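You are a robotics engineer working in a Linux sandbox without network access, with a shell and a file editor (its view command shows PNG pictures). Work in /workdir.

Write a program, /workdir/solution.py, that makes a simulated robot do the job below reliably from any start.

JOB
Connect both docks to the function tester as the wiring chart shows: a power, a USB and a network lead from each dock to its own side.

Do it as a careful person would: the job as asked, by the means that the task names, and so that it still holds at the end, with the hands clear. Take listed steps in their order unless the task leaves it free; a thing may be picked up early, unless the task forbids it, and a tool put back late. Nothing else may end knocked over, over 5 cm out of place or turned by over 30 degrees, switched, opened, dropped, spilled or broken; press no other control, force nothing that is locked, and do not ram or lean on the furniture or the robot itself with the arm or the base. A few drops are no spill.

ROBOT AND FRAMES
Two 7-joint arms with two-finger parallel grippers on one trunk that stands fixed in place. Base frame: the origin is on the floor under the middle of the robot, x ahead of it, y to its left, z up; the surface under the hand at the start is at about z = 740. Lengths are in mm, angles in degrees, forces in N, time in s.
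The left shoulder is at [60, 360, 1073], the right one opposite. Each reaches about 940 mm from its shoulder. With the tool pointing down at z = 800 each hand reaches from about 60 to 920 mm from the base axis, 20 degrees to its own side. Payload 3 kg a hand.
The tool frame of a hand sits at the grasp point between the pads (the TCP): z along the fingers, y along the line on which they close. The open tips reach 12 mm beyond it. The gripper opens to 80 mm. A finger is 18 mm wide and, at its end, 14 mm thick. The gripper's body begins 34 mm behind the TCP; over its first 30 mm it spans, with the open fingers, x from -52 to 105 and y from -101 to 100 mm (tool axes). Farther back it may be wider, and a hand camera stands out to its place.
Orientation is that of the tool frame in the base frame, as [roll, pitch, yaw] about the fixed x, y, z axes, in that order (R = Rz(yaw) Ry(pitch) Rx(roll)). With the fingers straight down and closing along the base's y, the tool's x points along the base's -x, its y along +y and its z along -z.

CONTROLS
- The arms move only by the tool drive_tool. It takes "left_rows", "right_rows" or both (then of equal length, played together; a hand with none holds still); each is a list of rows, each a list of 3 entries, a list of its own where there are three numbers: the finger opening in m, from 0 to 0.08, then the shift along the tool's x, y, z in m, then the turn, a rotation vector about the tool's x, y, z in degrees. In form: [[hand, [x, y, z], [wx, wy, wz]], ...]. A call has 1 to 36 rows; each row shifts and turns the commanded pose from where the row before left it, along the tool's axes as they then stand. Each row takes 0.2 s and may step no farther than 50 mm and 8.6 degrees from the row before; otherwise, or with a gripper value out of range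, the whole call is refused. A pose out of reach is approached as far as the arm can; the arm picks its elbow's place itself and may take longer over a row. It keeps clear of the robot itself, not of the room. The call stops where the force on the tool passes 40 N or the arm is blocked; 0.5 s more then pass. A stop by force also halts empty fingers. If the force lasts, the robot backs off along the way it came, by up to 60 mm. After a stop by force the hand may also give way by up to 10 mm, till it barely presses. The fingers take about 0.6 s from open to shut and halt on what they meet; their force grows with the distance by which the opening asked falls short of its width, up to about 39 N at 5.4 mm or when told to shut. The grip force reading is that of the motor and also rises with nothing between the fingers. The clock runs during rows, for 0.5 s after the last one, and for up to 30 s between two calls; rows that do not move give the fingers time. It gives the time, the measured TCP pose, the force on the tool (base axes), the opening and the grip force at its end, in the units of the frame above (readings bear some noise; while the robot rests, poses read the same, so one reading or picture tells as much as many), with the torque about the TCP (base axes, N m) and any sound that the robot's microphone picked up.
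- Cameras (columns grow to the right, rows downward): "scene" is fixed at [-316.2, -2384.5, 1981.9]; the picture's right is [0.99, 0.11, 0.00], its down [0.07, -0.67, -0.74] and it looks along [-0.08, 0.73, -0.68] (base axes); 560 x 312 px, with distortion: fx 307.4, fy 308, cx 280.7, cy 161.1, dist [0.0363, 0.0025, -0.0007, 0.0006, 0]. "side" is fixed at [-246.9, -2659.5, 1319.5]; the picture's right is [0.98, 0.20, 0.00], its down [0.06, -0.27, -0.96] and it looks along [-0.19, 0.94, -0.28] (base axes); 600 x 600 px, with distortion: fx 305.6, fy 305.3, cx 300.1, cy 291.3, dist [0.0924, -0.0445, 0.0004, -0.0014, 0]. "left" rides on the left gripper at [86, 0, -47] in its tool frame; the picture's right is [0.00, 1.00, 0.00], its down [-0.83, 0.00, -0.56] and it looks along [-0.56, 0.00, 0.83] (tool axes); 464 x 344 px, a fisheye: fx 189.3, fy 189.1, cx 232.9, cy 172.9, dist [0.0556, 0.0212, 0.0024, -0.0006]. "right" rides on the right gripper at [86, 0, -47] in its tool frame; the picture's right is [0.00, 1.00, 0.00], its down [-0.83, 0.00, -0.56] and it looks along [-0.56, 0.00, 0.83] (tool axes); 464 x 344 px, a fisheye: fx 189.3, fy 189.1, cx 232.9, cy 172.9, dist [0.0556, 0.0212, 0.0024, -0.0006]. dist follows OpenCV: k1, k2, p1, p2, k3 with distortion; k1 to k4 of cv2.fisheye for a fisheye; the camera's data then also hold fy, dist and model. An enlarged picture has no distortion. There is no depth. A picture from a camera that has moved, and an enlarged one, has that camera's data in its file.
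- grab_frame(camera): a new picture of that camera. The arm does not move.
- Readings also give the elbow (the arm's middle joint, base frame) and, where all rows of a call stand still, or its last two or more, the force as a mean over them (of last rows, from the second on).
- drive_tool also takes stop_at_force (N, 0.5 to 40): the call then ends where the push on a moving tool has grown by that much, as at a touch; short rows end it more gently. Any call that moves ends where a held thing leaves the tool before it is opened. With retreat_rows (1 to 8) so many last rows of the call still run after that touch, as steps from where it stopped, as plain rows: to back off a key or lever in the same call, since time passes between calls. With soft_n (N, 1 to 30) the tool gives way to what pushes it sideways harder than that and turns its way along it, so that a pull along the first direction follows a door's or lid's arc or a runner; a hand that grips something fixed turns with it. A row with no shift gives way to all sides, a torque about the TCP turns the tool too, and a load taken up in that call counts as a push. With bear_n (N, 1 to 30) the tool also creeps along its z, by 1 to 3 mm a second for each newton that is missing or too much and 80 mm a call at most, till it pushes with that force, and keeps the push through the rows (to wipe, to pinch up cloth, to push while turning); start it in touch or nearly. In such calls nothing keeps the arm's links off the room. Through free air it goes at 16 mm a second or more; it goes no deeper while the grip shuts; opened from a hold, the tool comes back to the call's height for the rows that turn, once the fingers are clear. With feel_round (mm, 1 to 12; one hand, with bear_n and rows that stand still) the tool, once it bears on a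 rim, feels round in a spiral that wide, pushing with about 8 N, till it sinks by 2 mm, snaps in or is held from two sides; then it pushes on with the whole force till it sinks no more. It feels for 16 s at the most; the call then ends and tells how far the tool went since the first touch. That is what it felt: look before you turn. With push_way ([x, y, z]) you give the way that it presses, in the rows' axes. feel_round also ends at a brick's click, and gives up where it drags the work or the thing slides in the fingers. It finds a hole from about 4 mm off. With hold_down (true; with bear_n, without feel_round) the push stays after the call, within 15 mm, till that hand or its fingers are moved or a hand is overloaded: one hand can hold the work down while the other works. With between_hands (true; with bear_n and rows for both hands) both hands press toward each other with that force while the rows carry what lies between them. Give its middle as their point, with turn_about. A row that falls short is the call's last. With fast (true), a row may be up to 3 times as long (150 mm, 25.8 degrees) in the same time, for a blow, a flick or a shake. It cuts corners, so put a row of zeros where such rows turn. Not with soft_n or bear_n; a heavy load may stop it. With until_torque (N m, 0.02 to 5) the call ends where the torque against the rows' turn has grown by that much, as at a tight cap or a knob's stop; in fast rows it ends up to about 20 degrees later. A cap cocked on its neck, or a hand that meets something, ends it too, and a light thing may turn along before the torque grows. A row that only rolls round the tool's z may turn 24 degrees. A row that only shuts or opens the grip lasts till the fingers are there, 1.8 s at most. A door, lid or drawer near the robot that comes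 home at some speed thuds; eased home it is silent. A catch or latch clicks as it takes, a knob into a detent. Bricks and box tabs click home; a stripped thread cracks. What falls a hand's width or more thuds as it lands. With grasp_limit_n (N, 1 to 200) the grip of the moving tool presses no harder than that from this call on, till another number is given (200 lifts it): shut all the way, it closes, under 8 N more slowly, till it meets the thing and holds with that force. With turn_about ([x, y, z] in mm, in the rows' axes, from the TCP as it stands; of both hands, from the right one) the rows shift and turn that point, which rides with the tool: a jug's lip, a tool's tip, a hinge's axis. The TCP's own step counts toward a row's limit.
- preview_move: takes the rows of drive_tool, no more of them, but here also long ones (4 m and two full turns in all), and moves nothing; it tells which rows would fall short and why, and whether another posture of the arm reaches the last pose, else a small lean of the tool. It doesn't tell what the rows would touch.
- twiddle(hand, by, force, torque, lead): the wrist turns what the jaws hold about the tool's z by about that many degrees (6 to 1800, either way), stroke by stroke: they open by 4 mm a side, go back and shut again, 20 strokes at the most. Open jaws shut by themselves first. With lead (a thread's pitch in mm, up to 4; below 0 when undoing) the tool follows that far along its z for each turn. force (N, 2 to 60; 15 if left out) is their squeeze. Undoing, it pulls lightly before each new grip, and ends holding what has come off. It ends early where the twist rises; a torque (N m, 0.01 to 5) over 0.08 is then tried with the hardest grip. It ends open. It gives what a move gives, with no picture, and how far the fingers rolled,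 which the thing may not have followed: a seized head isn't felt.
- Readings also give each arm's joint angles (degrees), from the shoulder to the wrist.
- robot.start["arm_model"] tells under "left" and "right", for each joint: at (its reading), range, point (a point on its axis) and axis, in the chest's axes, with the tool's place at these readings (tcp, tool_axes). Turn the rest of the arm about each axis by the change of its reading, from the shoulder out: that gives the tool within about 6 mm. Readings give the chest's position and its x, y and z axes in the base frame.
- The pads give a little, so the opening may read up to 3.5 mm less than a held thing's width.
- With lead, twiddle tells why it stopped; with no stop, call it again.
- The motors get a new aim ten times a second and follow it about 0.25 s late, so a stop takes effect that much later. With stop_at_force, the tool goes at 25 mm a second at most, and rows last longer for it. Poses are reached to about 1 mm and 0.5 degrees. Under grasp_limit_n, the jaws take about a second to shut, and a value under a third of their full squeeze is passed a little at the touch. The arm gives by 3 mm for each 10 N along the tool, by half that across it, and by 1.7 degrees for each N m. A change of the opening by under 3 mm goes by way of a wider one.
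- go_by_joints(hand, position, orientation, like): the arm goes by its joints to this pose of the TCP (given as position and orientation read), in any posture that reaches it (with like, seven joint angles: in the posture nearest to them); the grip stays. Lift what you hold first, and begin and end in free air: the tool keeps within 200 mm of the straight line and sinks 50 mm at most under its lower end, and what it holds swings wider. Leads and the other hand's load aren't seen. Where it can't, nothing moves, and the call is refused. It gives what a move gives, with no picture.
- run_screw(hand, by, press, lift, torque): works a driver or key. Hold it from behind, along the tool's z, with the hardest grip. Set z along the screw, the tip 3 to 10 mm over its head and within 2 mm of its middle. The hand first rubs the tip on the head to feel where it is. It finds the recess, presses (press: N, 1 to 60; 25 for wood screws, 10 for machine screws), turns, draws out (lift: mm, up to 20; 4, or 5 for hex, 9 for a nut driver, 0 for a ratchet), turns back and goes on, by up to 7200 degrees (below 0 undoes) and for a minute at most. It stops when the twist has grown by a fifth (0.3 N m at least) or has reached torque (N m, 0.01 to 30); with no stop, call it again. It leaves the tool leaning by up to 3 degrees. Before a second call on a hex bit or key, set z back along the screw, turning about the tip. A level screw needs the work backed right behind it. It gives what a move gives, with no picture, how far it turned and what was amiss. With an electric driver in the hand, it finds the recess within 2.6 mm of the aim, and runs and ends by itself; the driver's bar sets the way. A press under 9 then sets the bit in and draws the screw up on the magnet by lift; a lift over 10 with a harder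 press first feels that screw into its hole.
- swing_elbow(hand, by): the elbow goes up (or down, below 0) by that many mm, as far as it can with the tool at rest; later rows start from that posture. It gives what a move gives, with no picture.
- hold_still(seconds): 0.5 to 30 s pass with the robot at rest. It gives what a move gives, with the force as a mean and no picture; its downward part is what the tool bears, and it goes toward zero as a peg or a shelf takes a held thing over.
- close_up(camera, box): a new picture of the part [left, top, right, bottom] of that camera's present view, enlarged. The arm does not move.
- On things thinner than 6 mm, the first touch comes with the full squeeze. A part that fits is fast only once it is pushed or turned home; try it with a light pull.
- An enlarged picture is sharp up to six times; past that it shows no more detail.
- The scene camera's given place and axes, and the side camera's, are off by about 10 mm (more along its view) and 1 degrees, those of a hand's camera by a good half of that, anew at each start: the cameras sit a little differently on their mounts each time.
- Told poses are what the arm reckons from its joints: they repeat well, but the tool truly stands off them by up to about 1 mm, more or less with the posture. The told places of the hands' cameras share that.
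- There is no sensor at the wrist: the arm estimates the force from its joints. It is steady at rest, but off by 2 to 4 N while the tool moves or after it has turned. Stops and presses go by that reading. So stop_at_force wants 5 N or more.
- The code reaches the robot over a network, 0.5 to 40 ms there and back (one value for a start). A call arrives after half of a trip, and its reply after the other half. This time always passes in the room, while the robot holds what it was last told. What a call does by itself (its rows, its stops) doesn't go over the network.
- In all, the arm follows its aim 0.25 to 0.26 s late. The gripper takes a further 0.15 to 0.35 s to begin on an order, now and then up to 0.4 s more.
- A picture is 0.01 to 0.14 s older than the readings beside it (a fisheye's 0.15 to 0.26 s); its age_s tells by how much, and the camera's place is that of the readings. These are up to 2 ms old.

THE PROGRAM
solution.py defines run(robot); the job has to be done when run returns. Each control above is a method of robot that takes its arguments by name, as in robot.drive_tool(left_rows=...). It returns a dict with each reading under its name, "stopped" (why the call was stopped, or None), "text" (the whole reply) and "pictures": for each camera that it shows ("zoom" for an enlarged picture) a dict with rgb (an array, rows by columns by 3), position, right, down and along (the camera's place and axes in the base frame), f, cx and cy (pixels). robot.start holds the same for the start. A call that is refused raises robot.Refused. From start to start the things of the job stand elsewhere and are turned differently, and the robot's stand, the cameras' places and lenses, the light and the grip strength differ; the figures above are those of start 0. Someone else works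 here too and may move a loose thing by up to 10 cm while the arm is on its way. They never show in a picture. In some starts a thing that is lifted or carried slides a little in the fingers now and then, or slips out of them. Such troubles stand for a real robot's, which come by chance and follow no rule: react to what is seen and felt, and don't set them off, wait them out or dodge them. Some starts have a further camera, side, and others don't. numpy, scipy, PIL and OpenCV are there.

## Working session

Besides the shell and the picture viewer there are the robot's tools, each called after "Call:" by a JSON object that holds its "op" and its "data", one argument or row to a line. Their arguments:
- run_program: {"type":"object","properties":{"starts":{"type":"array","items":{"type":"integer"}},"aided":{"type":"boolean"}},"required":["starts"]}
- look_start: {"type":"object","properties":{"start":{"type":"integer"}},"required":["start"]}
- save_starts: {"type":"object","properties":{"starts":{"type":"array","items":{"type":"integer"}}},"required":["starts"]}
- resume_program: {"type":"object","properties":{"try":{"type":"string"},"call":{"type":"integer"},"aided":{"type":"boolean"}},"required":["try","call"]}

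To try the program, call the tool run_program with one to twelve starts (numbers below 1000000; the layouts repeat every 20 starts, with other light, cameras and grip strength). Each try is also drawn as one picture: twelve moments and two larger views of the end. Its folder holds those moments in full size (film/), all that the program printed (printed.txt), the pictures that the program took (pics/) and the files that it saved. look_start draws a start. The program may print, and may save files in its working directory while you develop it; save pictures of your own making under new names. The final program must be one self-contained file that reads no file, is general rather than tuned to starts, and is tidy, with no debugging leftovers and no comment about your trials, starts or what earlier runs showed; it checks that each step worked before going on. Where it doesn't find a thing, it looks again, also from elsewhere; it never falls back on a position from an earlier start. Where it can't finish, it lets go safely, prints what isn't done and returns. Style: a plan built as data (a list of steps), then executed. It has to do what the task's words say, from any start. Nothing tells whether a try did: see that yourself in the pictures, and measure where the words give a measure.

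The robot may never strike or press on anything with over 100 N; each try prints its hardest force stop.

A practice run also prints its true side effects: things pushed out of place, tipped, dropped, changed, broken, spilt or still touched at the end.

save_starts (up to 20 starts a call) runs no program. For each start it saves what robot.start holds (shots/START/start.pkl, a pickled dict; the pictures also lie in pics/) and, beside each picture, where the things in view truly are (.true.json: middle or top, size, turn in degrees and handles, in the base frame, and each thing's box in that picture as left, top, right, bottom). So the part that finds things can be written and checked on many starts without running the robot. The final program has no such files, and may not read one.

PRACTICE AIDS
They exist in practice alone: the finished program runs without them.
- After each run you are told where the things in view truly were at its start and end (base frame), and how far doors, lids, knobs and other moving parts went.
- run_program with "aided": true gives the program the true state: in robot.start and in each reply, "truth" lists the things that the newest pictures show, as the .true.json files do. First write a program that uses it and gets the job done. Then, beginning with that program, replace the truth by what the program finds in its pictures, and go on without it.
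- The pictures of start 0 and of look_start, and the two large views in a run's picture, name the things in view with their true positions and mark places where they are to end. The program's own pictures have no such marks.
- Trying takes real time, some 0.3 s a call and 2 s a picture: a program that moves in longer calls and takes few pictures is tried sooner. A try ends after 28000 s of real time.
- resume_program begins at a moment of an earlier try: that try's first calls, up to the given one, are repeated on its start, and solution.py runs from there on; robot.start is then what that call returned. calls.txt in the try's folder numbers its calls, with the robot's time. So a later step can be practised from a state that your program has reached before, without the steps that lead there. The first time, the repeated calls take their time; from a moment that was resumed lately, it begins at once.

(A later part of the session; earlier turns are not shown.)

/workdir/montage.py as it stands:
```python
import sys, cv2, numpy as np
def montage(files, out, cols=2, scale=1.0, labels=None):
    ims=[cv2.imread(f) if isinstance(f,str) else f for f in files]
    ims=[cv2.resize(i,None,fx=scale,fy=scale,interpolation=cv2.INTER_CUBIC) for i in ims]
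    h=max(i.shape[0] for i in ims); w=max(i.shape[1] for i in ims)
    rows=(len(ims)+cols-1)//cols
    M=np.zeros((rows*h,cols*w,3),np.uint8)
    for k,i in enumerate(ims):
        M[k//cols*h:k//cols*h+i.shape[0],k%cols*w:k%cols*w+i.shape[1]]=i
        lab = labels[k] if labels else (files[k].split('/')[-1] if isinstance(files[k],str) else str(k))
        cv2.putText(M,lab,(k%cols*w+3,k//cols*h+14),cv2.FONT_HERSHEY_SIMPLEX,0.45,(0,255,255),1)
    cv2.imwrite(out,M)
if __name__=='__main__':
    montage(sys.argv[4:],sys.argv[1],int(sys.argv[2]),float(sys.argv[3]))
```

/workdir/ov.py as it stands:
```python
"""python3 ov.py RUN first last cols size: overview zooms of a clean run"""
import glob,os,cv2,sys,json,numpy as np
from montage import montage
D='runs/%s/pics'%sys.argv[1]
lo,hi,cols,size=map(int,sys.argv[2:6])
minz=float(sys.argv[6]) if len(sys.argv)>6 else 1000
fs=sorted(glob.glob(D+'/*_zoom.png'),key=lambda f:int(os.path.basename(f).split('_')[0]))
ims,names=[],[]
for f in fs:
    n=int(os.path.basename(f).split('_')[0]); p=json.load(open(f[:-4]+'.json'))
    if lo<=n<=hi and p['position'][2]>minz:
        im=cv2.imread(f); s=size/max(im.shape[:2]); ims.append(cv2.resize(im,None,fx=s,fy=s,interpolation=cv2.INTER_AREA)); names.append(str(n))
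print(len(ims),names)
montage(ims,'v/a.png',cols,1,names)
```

Call:
{"op": "run_program", "data": {
  "starts": [164,184,166,186,174,172,176,162,160,161,173,177]
}}

```text
start 164: the program ran to its end; ended at 1751 s after 1077 calls; force stops 0; side effects: none; picture: runs/044_start164/film.png
truly, at the start (base frame, mm): power lead middle [403.0, 159.0, 743.0]; power plug middle [491.0, 214.0, 746.0], turned -73.0 degrees; power plug middle [506.0, 164.0, 746.0], turned -75.0 degrees; usb lead middle [294.0, 335.0, 742.0]; usb plug middle [393.0, 363.0, 744.0], turned -89.0 degrees; usb plug middle [394.0, 311.0, 744.0], turned -89.0 degrees; network lead middle [302.0, 180.0, 744.0]; network plug middle [398.0, 221.0, 747.0], turned -82.0 degrees; network plug middle [406.0, 170.0, 747.0], turned -82.0 degrees; power lead middle [375.0, -137.0, 750.0]; power plug middle [468.0, -99.0, 746.0], turned -82.0 degrees; power plug middle [476.0, -150.0, 746.0], turned -82.0 degrees; usb lead middle [375.0, 78.0, 744.0]; usb plug middle [475.0, 52.0, 744.0], turned -117.0 degrees; usb plug middle [449.0, 7.0, 744.0], turned -121.0 degrees; network lead middle [310.0, -140.0, 743.0]
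truly, at the end (base frame, mm): power lead middle [419.0, 205.0, 760.0]; power plug middle [516.0, 244.0, 776.0], turned -90.0 degrees; power plug middle [516.0, 164.0, 776.0], turned -90.0 degrees; usb lead middle [424.0, 201.0, 759.0]; usb plug middle [516.0, 280.0, 776.0], turned -90.0 degrees; usb plug middle [516.0, 128.0, 776.0], turned -90.0 degrees; network lead middle [438.0, 204.0, 759.0]; network plug middle [519.0, 316.0, 776.0], turned -90.0 degrees; network plug middle [519.0, 92.0, 776.0], turned -90.0 degrees; power lead middle [424.0, -100.0, 768.0]; power plug middle [516.0, -44.0, 776.0], turned -90.0 degrees; power plug middle [516.0, -125.0, 776.0], turned -88.0 degrees; usb lead middle [424.0, -84.0, 760.0]; usb plug middle [516.0, -8.0, 776.0], turned -90.0 degrees; usb plug middle [516.0, -160.0, 776.0], turned -90.0 degrees; network lead middle [438.0, -84.0, 759.0]
All six leads are plugged in.

start 184: the program ran to its end; ended at 1882 s after 1156 calls; force stops 0; side effects: none; picture: runs/044_start184/film.png
truly, at the start (base frame, mm): power lead middle [403.0, 159.0, 743.0]; power plug middle [491.0, 214.0, 746.0], turned -73.0 degrees; power plug middle [506.0, 164.0, 746.0], turned -75.0 degrees; usb lead middle [294.0, 335.0, 742.0]; usb plug middle [393.0, 363.0, 744.0], turned -89.0 degrees; usb plug middle [394.0, 311.0, 744.0], turned -89.0 degrees; network lead middle [302.0, 180.0, 744.0]; network plug middle [398.0, 221.0, 747.0], turned -82.0 degrees; network plug middle [406.0, 170.0, 747.0], turned -82.0 degrees; power lead middle [375.0, -137.0, 750.0]; power plug middle [468.0, -99.0, 746.0], turned -82.0 degrees; power plug middle [476.0, -150.0, 746.0], turned -82.0 degrees; usb lead middle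 [375.0, 78.0, 744.0]; usb plug middle [475.0, 52.0, 744.0], turned -117.0 degrees; usb plug middle [449.0, 7.0, 744.0], turned -121.0 degrees; network lead middle [310.0, -140.0, 743.0]
truly, at the end (base frame, mm): power lead middle [419.0, 205.0, 760.0]; power plug middle [516.0, 244.0, 776.0], turned -90.0 degrees; power plug middle [516.0, 164.0, 776.0], turned -90.0 degrees; usb lead middle [424.0, 202.0, 759.0]; usb plug middle [516.0, 280.0, 776.0], turned -90.0 degrees; usb plug middle [516.0, 128.0, 776.0], turned -90.0 degrees; network lead middle [437.0, 205.0, 760.0]; network plug middle [519.0, 316.0, 776.0], turned -90.0 degrees; network plug middle [519.0, 92.0, 776.0], turned -90.0 degrees; power lead middle [423.0, -99.0, 768.0]; power plug middle [516.0, -44.0, 776.0], turned -90.0 degrees; power plug middle [516.0, -125.0, 776.0], turned -88.0 degrees; usb lead middle [424.0, -83.0, 761.0]; usb plug middle [516.0, -8.0, 776.0], turned -90.0 degrees; usb plug middle [516.0, -160.0, 777.0], turned -91.0 degrees; network lead middle [437.0, -84.0, 760.0]
sort_out right: a move was refused: it found no way there; nothing moved
sort_out right: a move was refused: it found no way there; nothing moved
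All six leads are plugged in.

start 166: the program ran to its end; ended at 2346 s after 1423 calls; force stops 0; side effects: none; picture: runs/044_start166/film.png
truly, at the start (base frame, mm): power lead middle [385.0, 56.0, 744.0]; power plug middle [484.0, 86.0, 746.0], turned -88.0 degrees; power plug middle [484.0, 34.0, 746.0], turned -90.0 degrees; usb lead middle [376.0, 302.0, 742.0]; usb plug middle [475.0, 332.0, 744.0], turned -88.0 degrees; usb plug middle [477.0, 280.0, 744.0], turned -88.0 degrees; network lead middle [366.0, 210.0, 743.0]; network plug middle [464.0, 173.0, 747.0], turned -125.0 degrees; network plug middle [435.0, 131.0, 747.0], turned -125.0 degrees; power lead middle [338.0, -207.0, 744.0]; power plug middle [409.0, -132.0, 746.0], turned -58.0 degrees; power plug middle [438.0, -175.0, 746.0], turned -58.0 degrees; usb lead middle [306.0, 29.0, 742.0]; usb plug middle [406.0, 58.0, 744.0], turned -90.0 degrees; usb plug middle [406.0, 5.0, 744.0], turned -89.0 degrees; network lead middle [327.0, -203.0, 745.0]
truly, at the end (base frame, mm): power lead middle [419.0, 155.0, 761.0]; power plug middle [516.0, 194.0, 776.0], turned -90.0 degrees; power plug middle [516.0, 114.0, 777.0], turned -90.0 degrees; usb lead middle [424.0, 151.0, 759.0]; usb plug middle [516.0, 230.0, 777.0], turned -90.0 degrees; usb plug middle [516.0, 78.0, 776.0], turned -90.0 degrees; network lead middle [438.0, 154.0, 759.0]; network plug middle [519.0, 266.0, 776.0], turned -90.0 degrees; network plug middle [519.0, 42.0, 776.0], turned -90.0 degrees; power lead middle [419.0, -133.0, 758.0]; power plug middle [516.0, -94.0, 776.0], turned -90.0 degrees; power plug middle [516.0, -174.0, 775.0], turned -90.0 degrees; usb lead middle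 [423.0, -135.0, 765.0]; usb plug middle [516.0, -58.0, 777.0], turned -90.0 degrees; usb plug middle [516.0, -210.0, 776.0], turned -90.0 degrees; network lead middle [436.0, -133.0, 766.0]
All six leads are plugged in.

start 186: the program ran to its end; ended at 2259 s after 1443 calls; force stops 1, the hardest at 40 N; side effects: none; picture: runs/044_start186/film.png
truly, at the start (base frame, mm): power lead middle [385.0, 56.0, 744.0]; power plug middle [484.0, 86.0, 746.0], turned -88.0 degrees; power plug middle [484.0, 34.0, 746.0], turned -90.0 degrees; usb lead middle [376.0, 302.0, 742.0]; usb plug middle [475.0, 332.0, 744.0], turned -88.0 degrees; usb plug middle [477.0, 280.0, 744.0], turned -88.0 degrees; network lead middle [366.0, 210.0, 743.0]; network plug middle [464.0, 173.0, 747.0], turned -125.0 degrees; network plug middle [435.0, 131.0, 747.0], turned -125.0 degrees; power lead middle [338.0, -207.0, 744.0]; power plug middle [409.0, -132.0, 746.0], turned -58.0 degrees; power plug middle [438.0, -175.0, 746.0], turned -58.0 degrees; usb lead middle [306.0, 29.0, 742.0]; usb plug middle [406.0, 58.0, 744.0], turned -90.0 degrees; usb plug middle [406.0, 5.0, 744.0], turned -89.0 degrees; network lead middle [327.0, -203.0, 745.0]
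truly, at the end (base frame, mm): power lead middle [419.0, 154.0, 759.0]; power plug middle [516.0, 194.0, 776.0], turned -90.0 degrees; power plug middle [516.0, 114.0, 776.0], turned -90.0 degrees; usb lead middle [423.0, 155.0, 763.0]; usb plug middle [516.0, 230.0, 776.0], turned -90.0 degrees; usb plug middle [516.0, 78.0, 776.0], turned -90.0 degrees; network lead middle [438.0, 156.0, 769.0]; network plug middle [519.0, 266.0, 776.0], turned -90.0 degrees; network plug middle [519.0, 42.0, 776.0], turned -90.0 degrees; power lead middle [419.0, -134.0, 759.0]; power plug middle [516.0, -94.0, 776.0], turned -90.0 degrees; power plug middle [516.0, -174.0, 776.0], turned -90.0 degrees; usb lead middle [423.0, -134.0, 765.0]; usb plug middle [516.0, -58.0, 776.0], turned -90.0 degrees; usb plug middle [516.0, -210.0, 776.0], turned -90.0 degrees; network lead middle [436.0, -133.0, 765.0]
sort_out right: a move was refused: it found no way there; nothing moved
sort_out right: a move was refused: it found no way there; nothing moved
sort_out right: a move was refused: it found no way there; nothing moved
All six leads are plugged in.

start 174: the program ran to its end; ended at 2209 s after 1374 calls; force stops 0; side effects: none; picture: runs/044_start174/film.png
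truly, at the start (base frame, mm): power lead middle [371.0, 56.0, 744.0]; power plug middle [469.0, 97.0, 746.0], turned -81.0 degrees; power plug middle [470.0, 46.0, 746.0], turned -79.0 degrees; usb lead middle [278.0, 232.0, 742.0]; usb plug middle [358.0, 297.0, 744.0], turned -66.0 degrees; usb plug middle [379.0, 250.0, 744.0], turned -66.0 degrees; network lead middle [288.0, 148.0, 743.0]; network plug middle [389.0, 176.0, 747.0], turned -89.0 degrees; network plug middle [390.0, 124.0, 747.0], turned -89.0 degrees; power lead middle [373.0, -149.0, 743.0]; power plug middle [472.0, -121.0, 746.0], turned -89.0 degrees; power plug middle [473.0, -173.0, 746.0], turned -89.0 degrees; usb lead middle [346.0, -7.0, 743.0]; usb plug middle [449.0, -10.0, 745.0], turned -105.0 degrees; usb plug middle [434.0, -60.0, 744.0], turned -106.0 degrees; network lead middle [482.0, -281.0, 743.0]
truly, at the end (base frame, mm): power lead middle [419.0, 151.0, 759.0]; power plug middle [516.0, 194.0, 776.0], turned -90.0 degrees; power plug middle [516.0, 114.0, 776.0], turned -90.0 degrees; usb lead middle [423.0, 155.0, 762.0]; usb plug middle [516.0, 230.0, 776.0], turned -89.0 degrees; usb plug middle [516.0, 78.0, 776.0], turned -90.0 degrees; network lead middle [438.0, 156.0, 769.0]; network plug middle [519.0, 266.0, 776.0], turned -90.0 degrees; network plug middle [519.0, 42.0, 776.0], turned -90.0 degrees; power lead middle [419.0, -133.0, 759.0]; power plug middle [516.0, -94.0, 776.0], turned -89.0 degrees; power plug middle [516.0, -174.0, 776.0], turned -90.0 degrees; usb lead middle [423.0, -134.0, 765.0]; usb plug middle [516.0, -58.0, 776.0], turned -89.0 degrees; usb plug middle [516.0, -210.0, 776.0], turned -90.0 degrees; network lead middle [436.0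, -134.0, 765.0]
sort_out right: a move was refused: it found no way there; nothing moved
sort_out right: a move was refused: it found no way there; nothing moved
sort_out right: a move was refused: it found no way there; nothing moved
sort_out right: a move was refused: it found no way there; nothing moved
All six leads are plugged in.

start 172: the program ran to its end; ended at 1406 s after 877 calls; force stops 1, the hardest at 40 N; side effects: none; picture: runs/044_start172/film.png
truly, at the start (base frame, mm): power lead middle [502.0, 99.0, 743.0]; power plug middle [608.0, 104.0, 746.0], turned -111.0 degrees; power plug middle [589.0, 55.0, 746.0], turned -111.0 degrees; usb lead middle [530.0, 325.0, 742.0]; usb plug middle [631.0, 304.0, 744.0], turned -117.0 degrees; usb plug middle [608.0, 257.0, 744.0], turned -117.0 degrees; network lead middle [431.0, 156.0, 743.0]; network plug middle [531.0, 189.0, 747.0], turned -86.0 degrees; network plug middle [534.0, 137.0, 747.0], turned -86.0 degrees; power lead middle [479.0, -172.0, 745.0]; power plug middle [573.0, -127.0, 746.0], turned -77.0 degrees; power plug middle [581.0, -178.0, 746.0], turned -78.0 degrees; usb lead middle [531.0, 0.0, 742.0]; usb plug middle [633.0, 7.0, 744.0], turned -101.0 degrees; usb plug middle [623.0, -44.0, 744.0], turned -101.0 degrees; network lead middle [513.0, -207.0, 759.0]
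truly, at the end (base frame, mm): power lead middle [570.0, 143.0, 760.0]; power plug middle [666.0, 194.0, 776.0], turned -90.0 degrees; power plug middle [666.0, 114.0, 775.0], turned -90.0 degrees; usb lead middle [574.0, 154.0, 759.0]; usb plug middle [666.0, 230.0, 776.0], turned -90.0 degrees; usb plug middle [666.0, 78.0, 776.0], turned -90.0 degrees; network lead middle [588.0, 154.0, 758.0]; network plug middle [669.0, 266.0, 776.0], turned -90.0 degrees; network plug middle [669.0, 42.0, 776.0], turned -90.0 degrees; power lead middle [572.0, -140.0, 756.0]; power plug middle [666.0, -94.0, 776.0], turned -90.0 degrees; power plug middle [666.0, -174.0, 776.0], turned -90.0 degrees; usb lead middle [573.0, -133.0, 762.0]; usb plug middle [666.0, -58.0, 776.0], turned -90.0 degrees; usb plug middle [666.0, -209.0, 776.0], turned -90.0 degrees; network lead middle [586.0, -135.0, 763.0]
All six leads are plugged in.

start 176: the program ran to its end; ended at 1685 s after 1048 calls; force stops 0; side effects: none; picture: runs/044_start176/film.png
truly, at the start (base frame, mm): power lead middle [524.0, 63.0, 744.0]; power plug middle [613.0, 111.0, 746.0], turned -76.0 degrees; power plug middle [628.0, 61.0, 746.0], turned -79.0 degrees; usb lead middle [609.0, 340.0, 742.0]; usb plug middle [705.0, 379.0, 744.0], turned -83.0 degrees; usb plug middle [711.0, 328.0, 744.0], turned -83.0 degrees; network lead middle [509.0, 159.0, 743.0]; network plug middle [599.0, 212.0, 747.0], turned -74.0 degrees; network plug middle [614.0, 162.0, 747.0], turned -74.0 degrees; power lead middle [537.0, -121.0, 743.0]; power plug middle [640.0, -116.0, 746.0], turned -102.0 degrees; power plug middle [630.0, -167.0, 746.0], turned -102.0 degrees; usb lead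 middle [503.0, 10.0, 743.0]; usb plug middle [604.0, -8.0, 744.0], turned -115.0 degrees; usb plug middle [582.0, -55.0, 744.0], turned -115.0 degrees; network lead middle [430.0, -226.0, 743.0]
truly, at the end (base frame, mm): power lead middle [569.0, 155.0, 760.0]; power plug middle [666.0, 194.0, 776.0], turned -90.0 degrees; power plug middle [666.0, 114.0, 776.0], turned -90.0 degrees; usb lead middle [574.0, 154.0, 759.0]; usb plug middle [666.0, 230.0, 776.0], turned -90.0 degrees; usb plug middle [666.0, 78.0, 776.0], turned -90.0 degrees; network lead middle [588.0, 154.0, 759.0]; network plug middle [669.0, 266.0, 776.0], turned -90.0 degrees; network plug middle [669.0, 42.0, 776.0], turned -90.0 degrees; power lead middle [569.0, -135.0, 760.0]; power plug middle [666.0, -94.0, 776.0], turned -90.0 degrees; power plug middle [666.0, -174.0, 776.0], turned -90.0 degrees; usb lead middle [574.0, -134.0, 759.0]; usb plug middle [666.0, -58.0, 776.0], turned -90.0 degrees; usb plug middle [666.0, -210.0, 776.0], turned -90.0 degrees; network lead middle [588.0, -134.0, 758.0]
All six leads are plugged in.

start 162: the program ran to its end; ended at 1524 s after 950 calls; force stops 0; side effects: none; picture: runs/044_start162/film.png
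truly, at the start (base frame, mm): power lead middle [467.0, 109.0, 743.0]; power plug middle [571.0, 104.0, 746.0], turned -107.0 degrees; power plug middle [555.0, 54.0, 746.0], turned -107.0 degrees; usb lead middle [445.0, 190.0, 742.0]; usb plug middle [541.0, 226.0, 744.0], turned -84.0 degrees; usb plug middle [547.0, 174.0, 744.0], turned -84.0 degrees; network lead middle [556.0, 117.0, 744.0]; network plug middle [631.0, 188.0, 747.0], turned -61.0 degrees; network plug middle [656.0, 142.0, 747.0], turned -61.0 degrees; power lead middle [491.0, -122.0, 743.0]; power plug middle [594.0, -132.0, 746.0], turned -110.0 degrees; power plug middle [576.0, -181.0, 746.0], turned -110.0 degrees; usb lead middle [522.0, 4.0, 742.0]; usb plug middle [623.0, -15.0, 744.0], turned -116.0 degrees; usb plug middle [600.0, -62.0, 744.0], turned -116.0 degrees; network lead middle [536.0, -287.0, 743.0]
truly, at the end (base frame, mm): power lead middle [569.0, 155.0, 761.0]; power plug middle [666.0, 194.0, 776.0], turned -90.0 degrees; power plug middle [666.0, 114.0, 776.0], turned -90.0 degrees; usb lead middle [574.0, 154.0, 759.0]; usb plug middle [666.0, 230.0, 776.0], turned -90.0 degrees; usb plug middle [666.0, 78.0, 776.0], turned -90.0 degrees; network lead middle [587.0, 153.0, 759.0]; network plug middle [669.0, 266.0, 776.0], turned -90.0 degrees; network plug middle [669.0, 42.0, 776.0], turned -90.0 degrees; power lead middle [569.0, -130.0, 758.0]; power plug middle [666.0, -94.0, 776.0], turned -90.0 degrees; power plug middle [666.0, -174.0, 776.0], turned -90.0 degrees; usb lead middle [573.0, -134.0, 764.0]; usb plug middle [666.0, -58.0, 775.0], turned -90.0 degrees; usb plug middle [666.0, -210.0, 776.0], turned -90.0 degrees; network lead middle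 [586.0, -134.0, 764.0]
All six leads are plugged in.

start 160: the program ran to its end; ended at 1594 s after 996 calls; force stops 0; side effects: none; picture: runs/044_start160/film.png
truly, at the start (base frame, mm): power lead middle [387.0, 74.0, 743.0]; power plug middle [489.0, 92.0, 746.0], turned -95.0 degrees; power plug middle [485.0, 40.0, 746.0], turned -95.0 degrees; usb lead middle [414.0, 306.0, 742.0]; usb plug middle [517.0, 305.0, 744.0], turned -105.0 degrees; usb plug middle [503.0, 255.0, 744.0], turned -105.0 degrees; network lead middle [306.0, 71.0, 742.0]; network plug middle [401.0, 114.0, 747.0], turned -80.0 degrees; network plug middle [410.0, 63.0, 747.0], turned -80.0 degrees; power lead middle [353.0, -157.0, 743.0]; power plug middle [452.0, -128.0, 746.0], turned -88.0 degrees; power plug middle [454.0, -180.0, 746.0], turned -88.0 degrees; usb lead middle [360.0, -41.0, 742.0]; usb plug middle [457.0, -6.0, 744.0], turned -85.0 degrees; usb plug middle [462.0, -58.0, 744.0], turned -85.0 degrees; network lead middle [414.0, -232.0, 743.0]
truly, at the end (base frame, mm): power lead middle [469.0, 153.0, 760.0]; power plug middle [566.0, 194.0, 776.0], turned -90.0 degrees; power plug middle [566.0, 114.0, 776.0], turned -90.0 degrees; usb lead middle [474.0, 154.0, 759.0]; usb plug middle [566.0, 230.0, 776.0], turned -90.0 degrees; usb plug middle [566.0, 78.0, 776.0], turned -90.0 degrees; network lead middle [488.0, 154.0, 759.0]; network plug middle [569.0, 266.0, 776.0], turned -90.0 degrees; network plug middle [569.0, 42.0, 776.0], turned -90.0 degrees; power lead middle [469.0, -134.0, 759.0]; power plug middle [566.0, -94.0, 776.0], turned -90.0 degrees; power plug middle [566.0, -174.0, 776.0], turned -90.0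 degrees; usb lead middle [473.0, -134.0, 765.0]; usb plug middle [566.0, -58.0, 776.0], turned -90.0 degrees; usb plug middle [566.0, -210.0, 776.0], turned -90.0 degrees; network lead middle [486.0, -134.0, 765.0]
All six leads are plugged in.

start 161: the program ran to its end; ended at 1493 s after 937 calls; force stops 0; side effects: none; picture: runs/044_start161/film.png
truly, at the start (base frame, mm): power lead middle [364.0, 96.0, 743.0]; power plug middle [467.0, 96.0, 746.0], turned -104.0 degrees; power plug middle [454.0, 46.0, 746.0], turned -104.0 degrees; usb lead middle [374.0, 251.0, 745.0]; usb plug middle [462.0, 305.0, 744.0], turned -78.0 degrees; usb plug middle [477.0, 255.0, 744.0], turned -72.0 degrees; network lead middle [370.0, 222.0, 745.0]; network plug middle [471.0, 191.0, 747.0], turned -121.0 degrees; network plug middle [442.0, 145.0, 747.0], turned -122.0 degrees; power lead middle [361.0, -100.0, 743.0]; power plug middle [459.0, -133.0, 746.0], turned -123.0 degrees; power plug middle [430.0, -177.0, 746.0], turned -123.0 degrees; usb lead middle [353.0, -21.0, 742.0]; usb plug middle [456.0, -30.0, 744.0], turned -110.0 degrees; usb plug middle [438.0, -79.0, 744.0], turned -110.0 degrees; network lead middle [329.0, -207.0, 743.0]
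truly, at the end (base frame, mm): power lead middle [419.0, 154.0, 760.0]; power plug middle [516.0, 194.0, 776.0], turned -90.0 degrees; power plug middle [516.0, 114.0, 776.0], turned -90.0 degrees; usb lead middle [424.0, 152.0, 758.0]; usb plug middle [516.0, 230.0, 776.0], turned -90.0 degrees; usb plug middle [516.0, 78.0, 775.0], turned -90.0 degrees; network lead middle [438.0, 155.0, 759.0]; network plug middle [519.0, 266.0, 776.0], turned -90.0 degrees; network plug middle [519.0, 42.0, 776.0], turned -90.0 degrees; power lead middle [419.0, -132.0, 759.0]; power plug middle [516.0, -94.0, 776.0], turned -90.0 degrees; power plug middle [516.0, -174.0, 776.0], turned -90.0 degrees; usb lead middle [423.0, -135.0, 765.0]; usb plug middle [516.0, -58.0, 776.0], turned -90.0 degrees; usb plug middle [516.0, -210.0, 776.0], turned -90.0 degrees; network lead middle [436.0, -135.0, 765.0]
All six leads are plugged in.

start 173: the program ran to its end; ended at 1400 s after 880 calls; force stops 0; side effects: none; picture: runs/044_start173/film.png
truly, at the start (base frame, mm): power lead middle [478.0, 67.0, 743.0]; power plug middle [575.0, 103.0, 746.0], turned -83.0 degrees; power plug middle [581.0, 52.0, 746.0], turned -84.0 degrees; usb lead middle [372.0, 195.0, 742.0]; usb plug middle [473.0, 219.0, 744.0], turned -92.0 degrees; usb plug middle [471.0, 167.0, 744.0], turned -92.0 degrees; network lead middle [468.0, 120.0, 748.0]; network plug middle [543.0, 191.0, 747.0], turned -59.0 degrees; network plug middle [570.0, 146.0, 747.0], turned -59.0 degrees; power lead middle [380.0, -130.0, 743.0]; power plug middle [476.0, -91.0, 746.0], turned -83.0 degrees; power plug middle [483.0, -143.0, 746.0], turned -83.0 degrees; usb lead middle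 [443.0, 2.0, 742.0]; usb plug middle [546.0, 10.0, 744.0], turned -98.0 degrees; usb plug middle [537.0, -41.0, 744.0], turned -101.0 degrees; network lead middle [516.0, -362.0, 743.0]
truly, at the end (base frame, mm): power lead middle [519.0, 155.0, 761.0]; power plug middle [616.0, 194.0, 776.0], turned -90.0 degrees; power plug middle [616.0, 114.0, 776.0], turned -90.0 degrees; usb lead middle [524.0, 154.0, 760.0]; usb plug middle [616.0, 230.0, 776.0], turned -90.0 degrees; usb plug middle [616.0, 78.0, 776.0], turned -90.0 degrees; network lead middle [537.0, 156.0, 761.0]; network plug middle [619.0, 266.0, 776.0], turned -90.0 degrees; network plug middle [619.0, 42.0, 776.0], turned -90.0 degrees; power lead middle [519.0, -133.0, 759.0]; power plug middle [616.0, -94.0, 776.0], turned -90.0 degrees; power plug middle [616.0, -174.0, 776.0], turned -90.0 degrees; usb lead middle [523.0, -134.0, 765.0]; usb plug middle [616.0, -58.0, 776.0], turned -90.0 degrees; usb plug middle [616.0, -210.0, 776.0], turned -90.0 degrees; network lead middle [536.0, -134.0, 765.0]
connect right USB lead: the right arm was stopped on its way
All six leads are plugged in.

start 177: the program ran to its end; ended at 1491 s after 903 calls; force stops 0; side effects: none; picture: runs/044_start177/film.png
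truly, at the start (base frame, mm): power lead middle [463.0, 42.0, 743.0]; power plug middle [558.0, 82.0, 746.0], turned -82.0 degrees; power plug middle [565.0, 30.0, 746.0], turned -82.0 degrees; usb lead middle [410.0, 219.0, 742.0]; usb plug middle [487.0, 287.0, 744.0], turned -63.0 degrees; usb plug middle [511.0, 241.0, 744.0], turned -66.0 degrees; network lead middle [427.0, 165.0, 744.0]; network plug middle [532.0, 178.0, 747.0], turned -96.0 degrees; network plug middle [524.0, 127.0, 747.0], turned -99.0 degrees; power lead middle [512.0, -153.0, 745.0]; power plug middle [618.0, -142.0, 746.0], turned -98.0 degrees; power plug middle [602.0, -194.0, 746.0], turned -94.0 degrees; usb lead middle [527.0, -118.0, 742.0]; usb plug middle [602.0, -47.0, 744.0], turned -61.0 degrees; usb plug middle [626.0, -93.0, 744.0], turned -62.0 degrees; network lead middle [471.0, -213.0, 743.0]
truly, at the end (base frame, mm): power lead middle [569.0, 156.0, 760.0]; power plug middle [666.0, 194.0, 776.0], turned -90.0 degrees; power plug middle [666.0, 114.0, 776.0], turned -90.0 degrees; usb lead middle [574.0, 155.0, 760.0]; usb plug middle [666.0, 230.0, 776.0], turned -90.0 degrees; usb plug middle [666.0, 78.0, 776.0], turned -91.0 degrees; network lead middle [588.0, 155.0, 759.0]; network plug middle [669.0, 266.0, 776.0], turned -90.0 degrees; network plug middle [669.0, 42.0, 776.0], turned -90.0 degrees; power lead middle [569.0, -133.0, 760.0]; power plug middle [666.0, -94.0, 776.0], turned -90.0 degrees; power plug middle [666.0, -174.0, 776.0], turned -90.0 degrees; usb lead middle [573.0, -134.0, 765.0]; usb plug middle [666.0, -58.0, 777.0], turned -90.0 degrees; usb plug middle [666.0, -209.0, 776.0], turned -90.0 degrees; network lead middle [587.0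, -134.0, 761.0]
All six leads are plugged in.
```

```bash
cd /workdir; python3 - <<'E'
import glob,os,cv2
from montage import montage
ims,names=[],[]
for s in [164, 184, 166, 186, 174, 172, 176, 162, 160, 161, 173, 177]:
    D='runs/044_start%d/pics'%s
    fs=sorted(glob.glob(D+'/*_zoom.png'),key=lambda f:int(os.path.basename(f).split('_')[0]))
    for f,n in zip(fs[-4:],('L tester','L dock','R tester','R dock')):
        im=cv2.imread(f); im=cv2.resize(im,None,fx=230/im.shape[1],fy=230/im.shape[1],interpolation=cv2.INTER_AREA)
        ims.append(im[-150:]); names.append('%d %s'%(s,n))
montage(ims,'v/a.png',8,1,names)
E
for s in 186 172 173; do echo == $s; grep -v "go_by_joints$\|hold_still$\|close_up$\|drive_tool$\|grab_frame$" runs/044_start$s/calls.txt | head; done
```

```text
== 186
== 172
== 173
```

View /workdir/v/a.png

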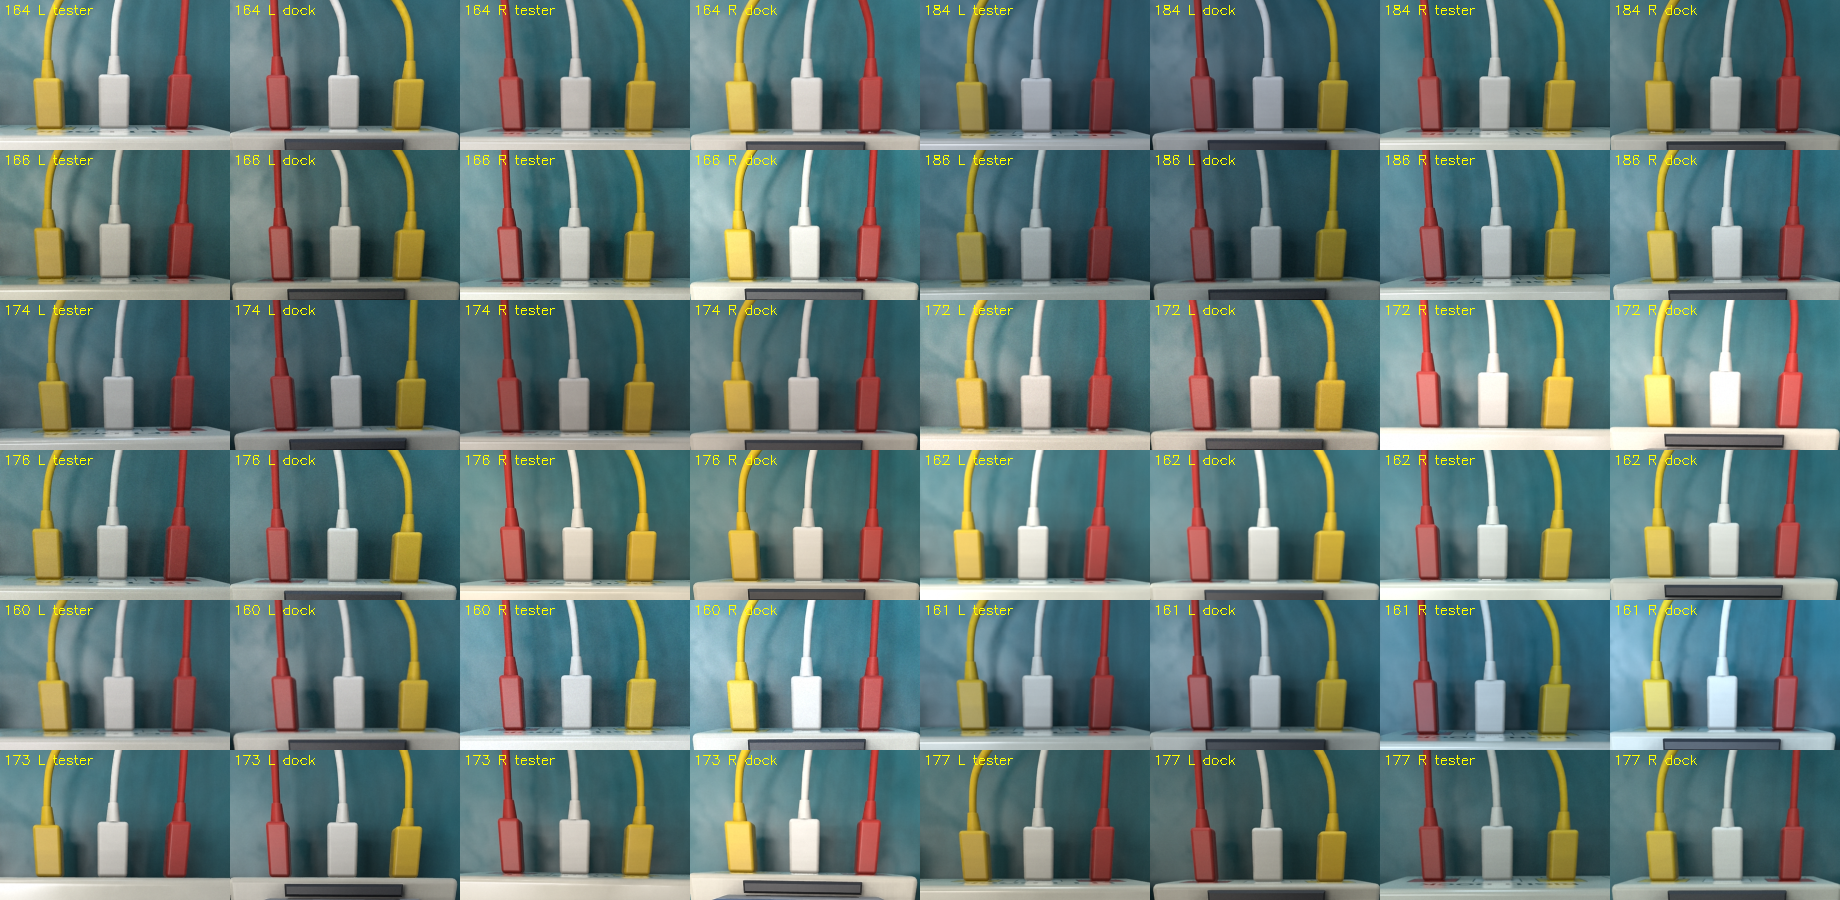

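```bash
cd /workdir; python3 ov.py 044_start174 0 1080 9 200 1050; cp v/a.png v/b.png; python3 ov.py 044_start173 380 680 8 200 900
```

```text
71 ['62', '67', '75', '141', '146', '150', '181', '185', '190', '201', '205', '212', '218', '245', '273', '283', '312', '343', '346', '374', '403', '414', '442', '469', '480', '498', '519', '529', '555', '582', '586', '606', '630', '634', '658', '686', '690', '707', '712', '716', '726', '730', '736', '740', '758', '762', '766', '776', '780', '786', '791', '808', '812', '816', '826', '831', '837', '842', '859', '863', '868', '878', '882', '888', '893', '918', '945', '955', '988', '1020', '1053']
21 ['390', '393', '410', '430', '434', '455', '480', '490', '494', '521', '524', '552', '555', '585', '588', '619', '622', '651', '654', '675', '678']
```

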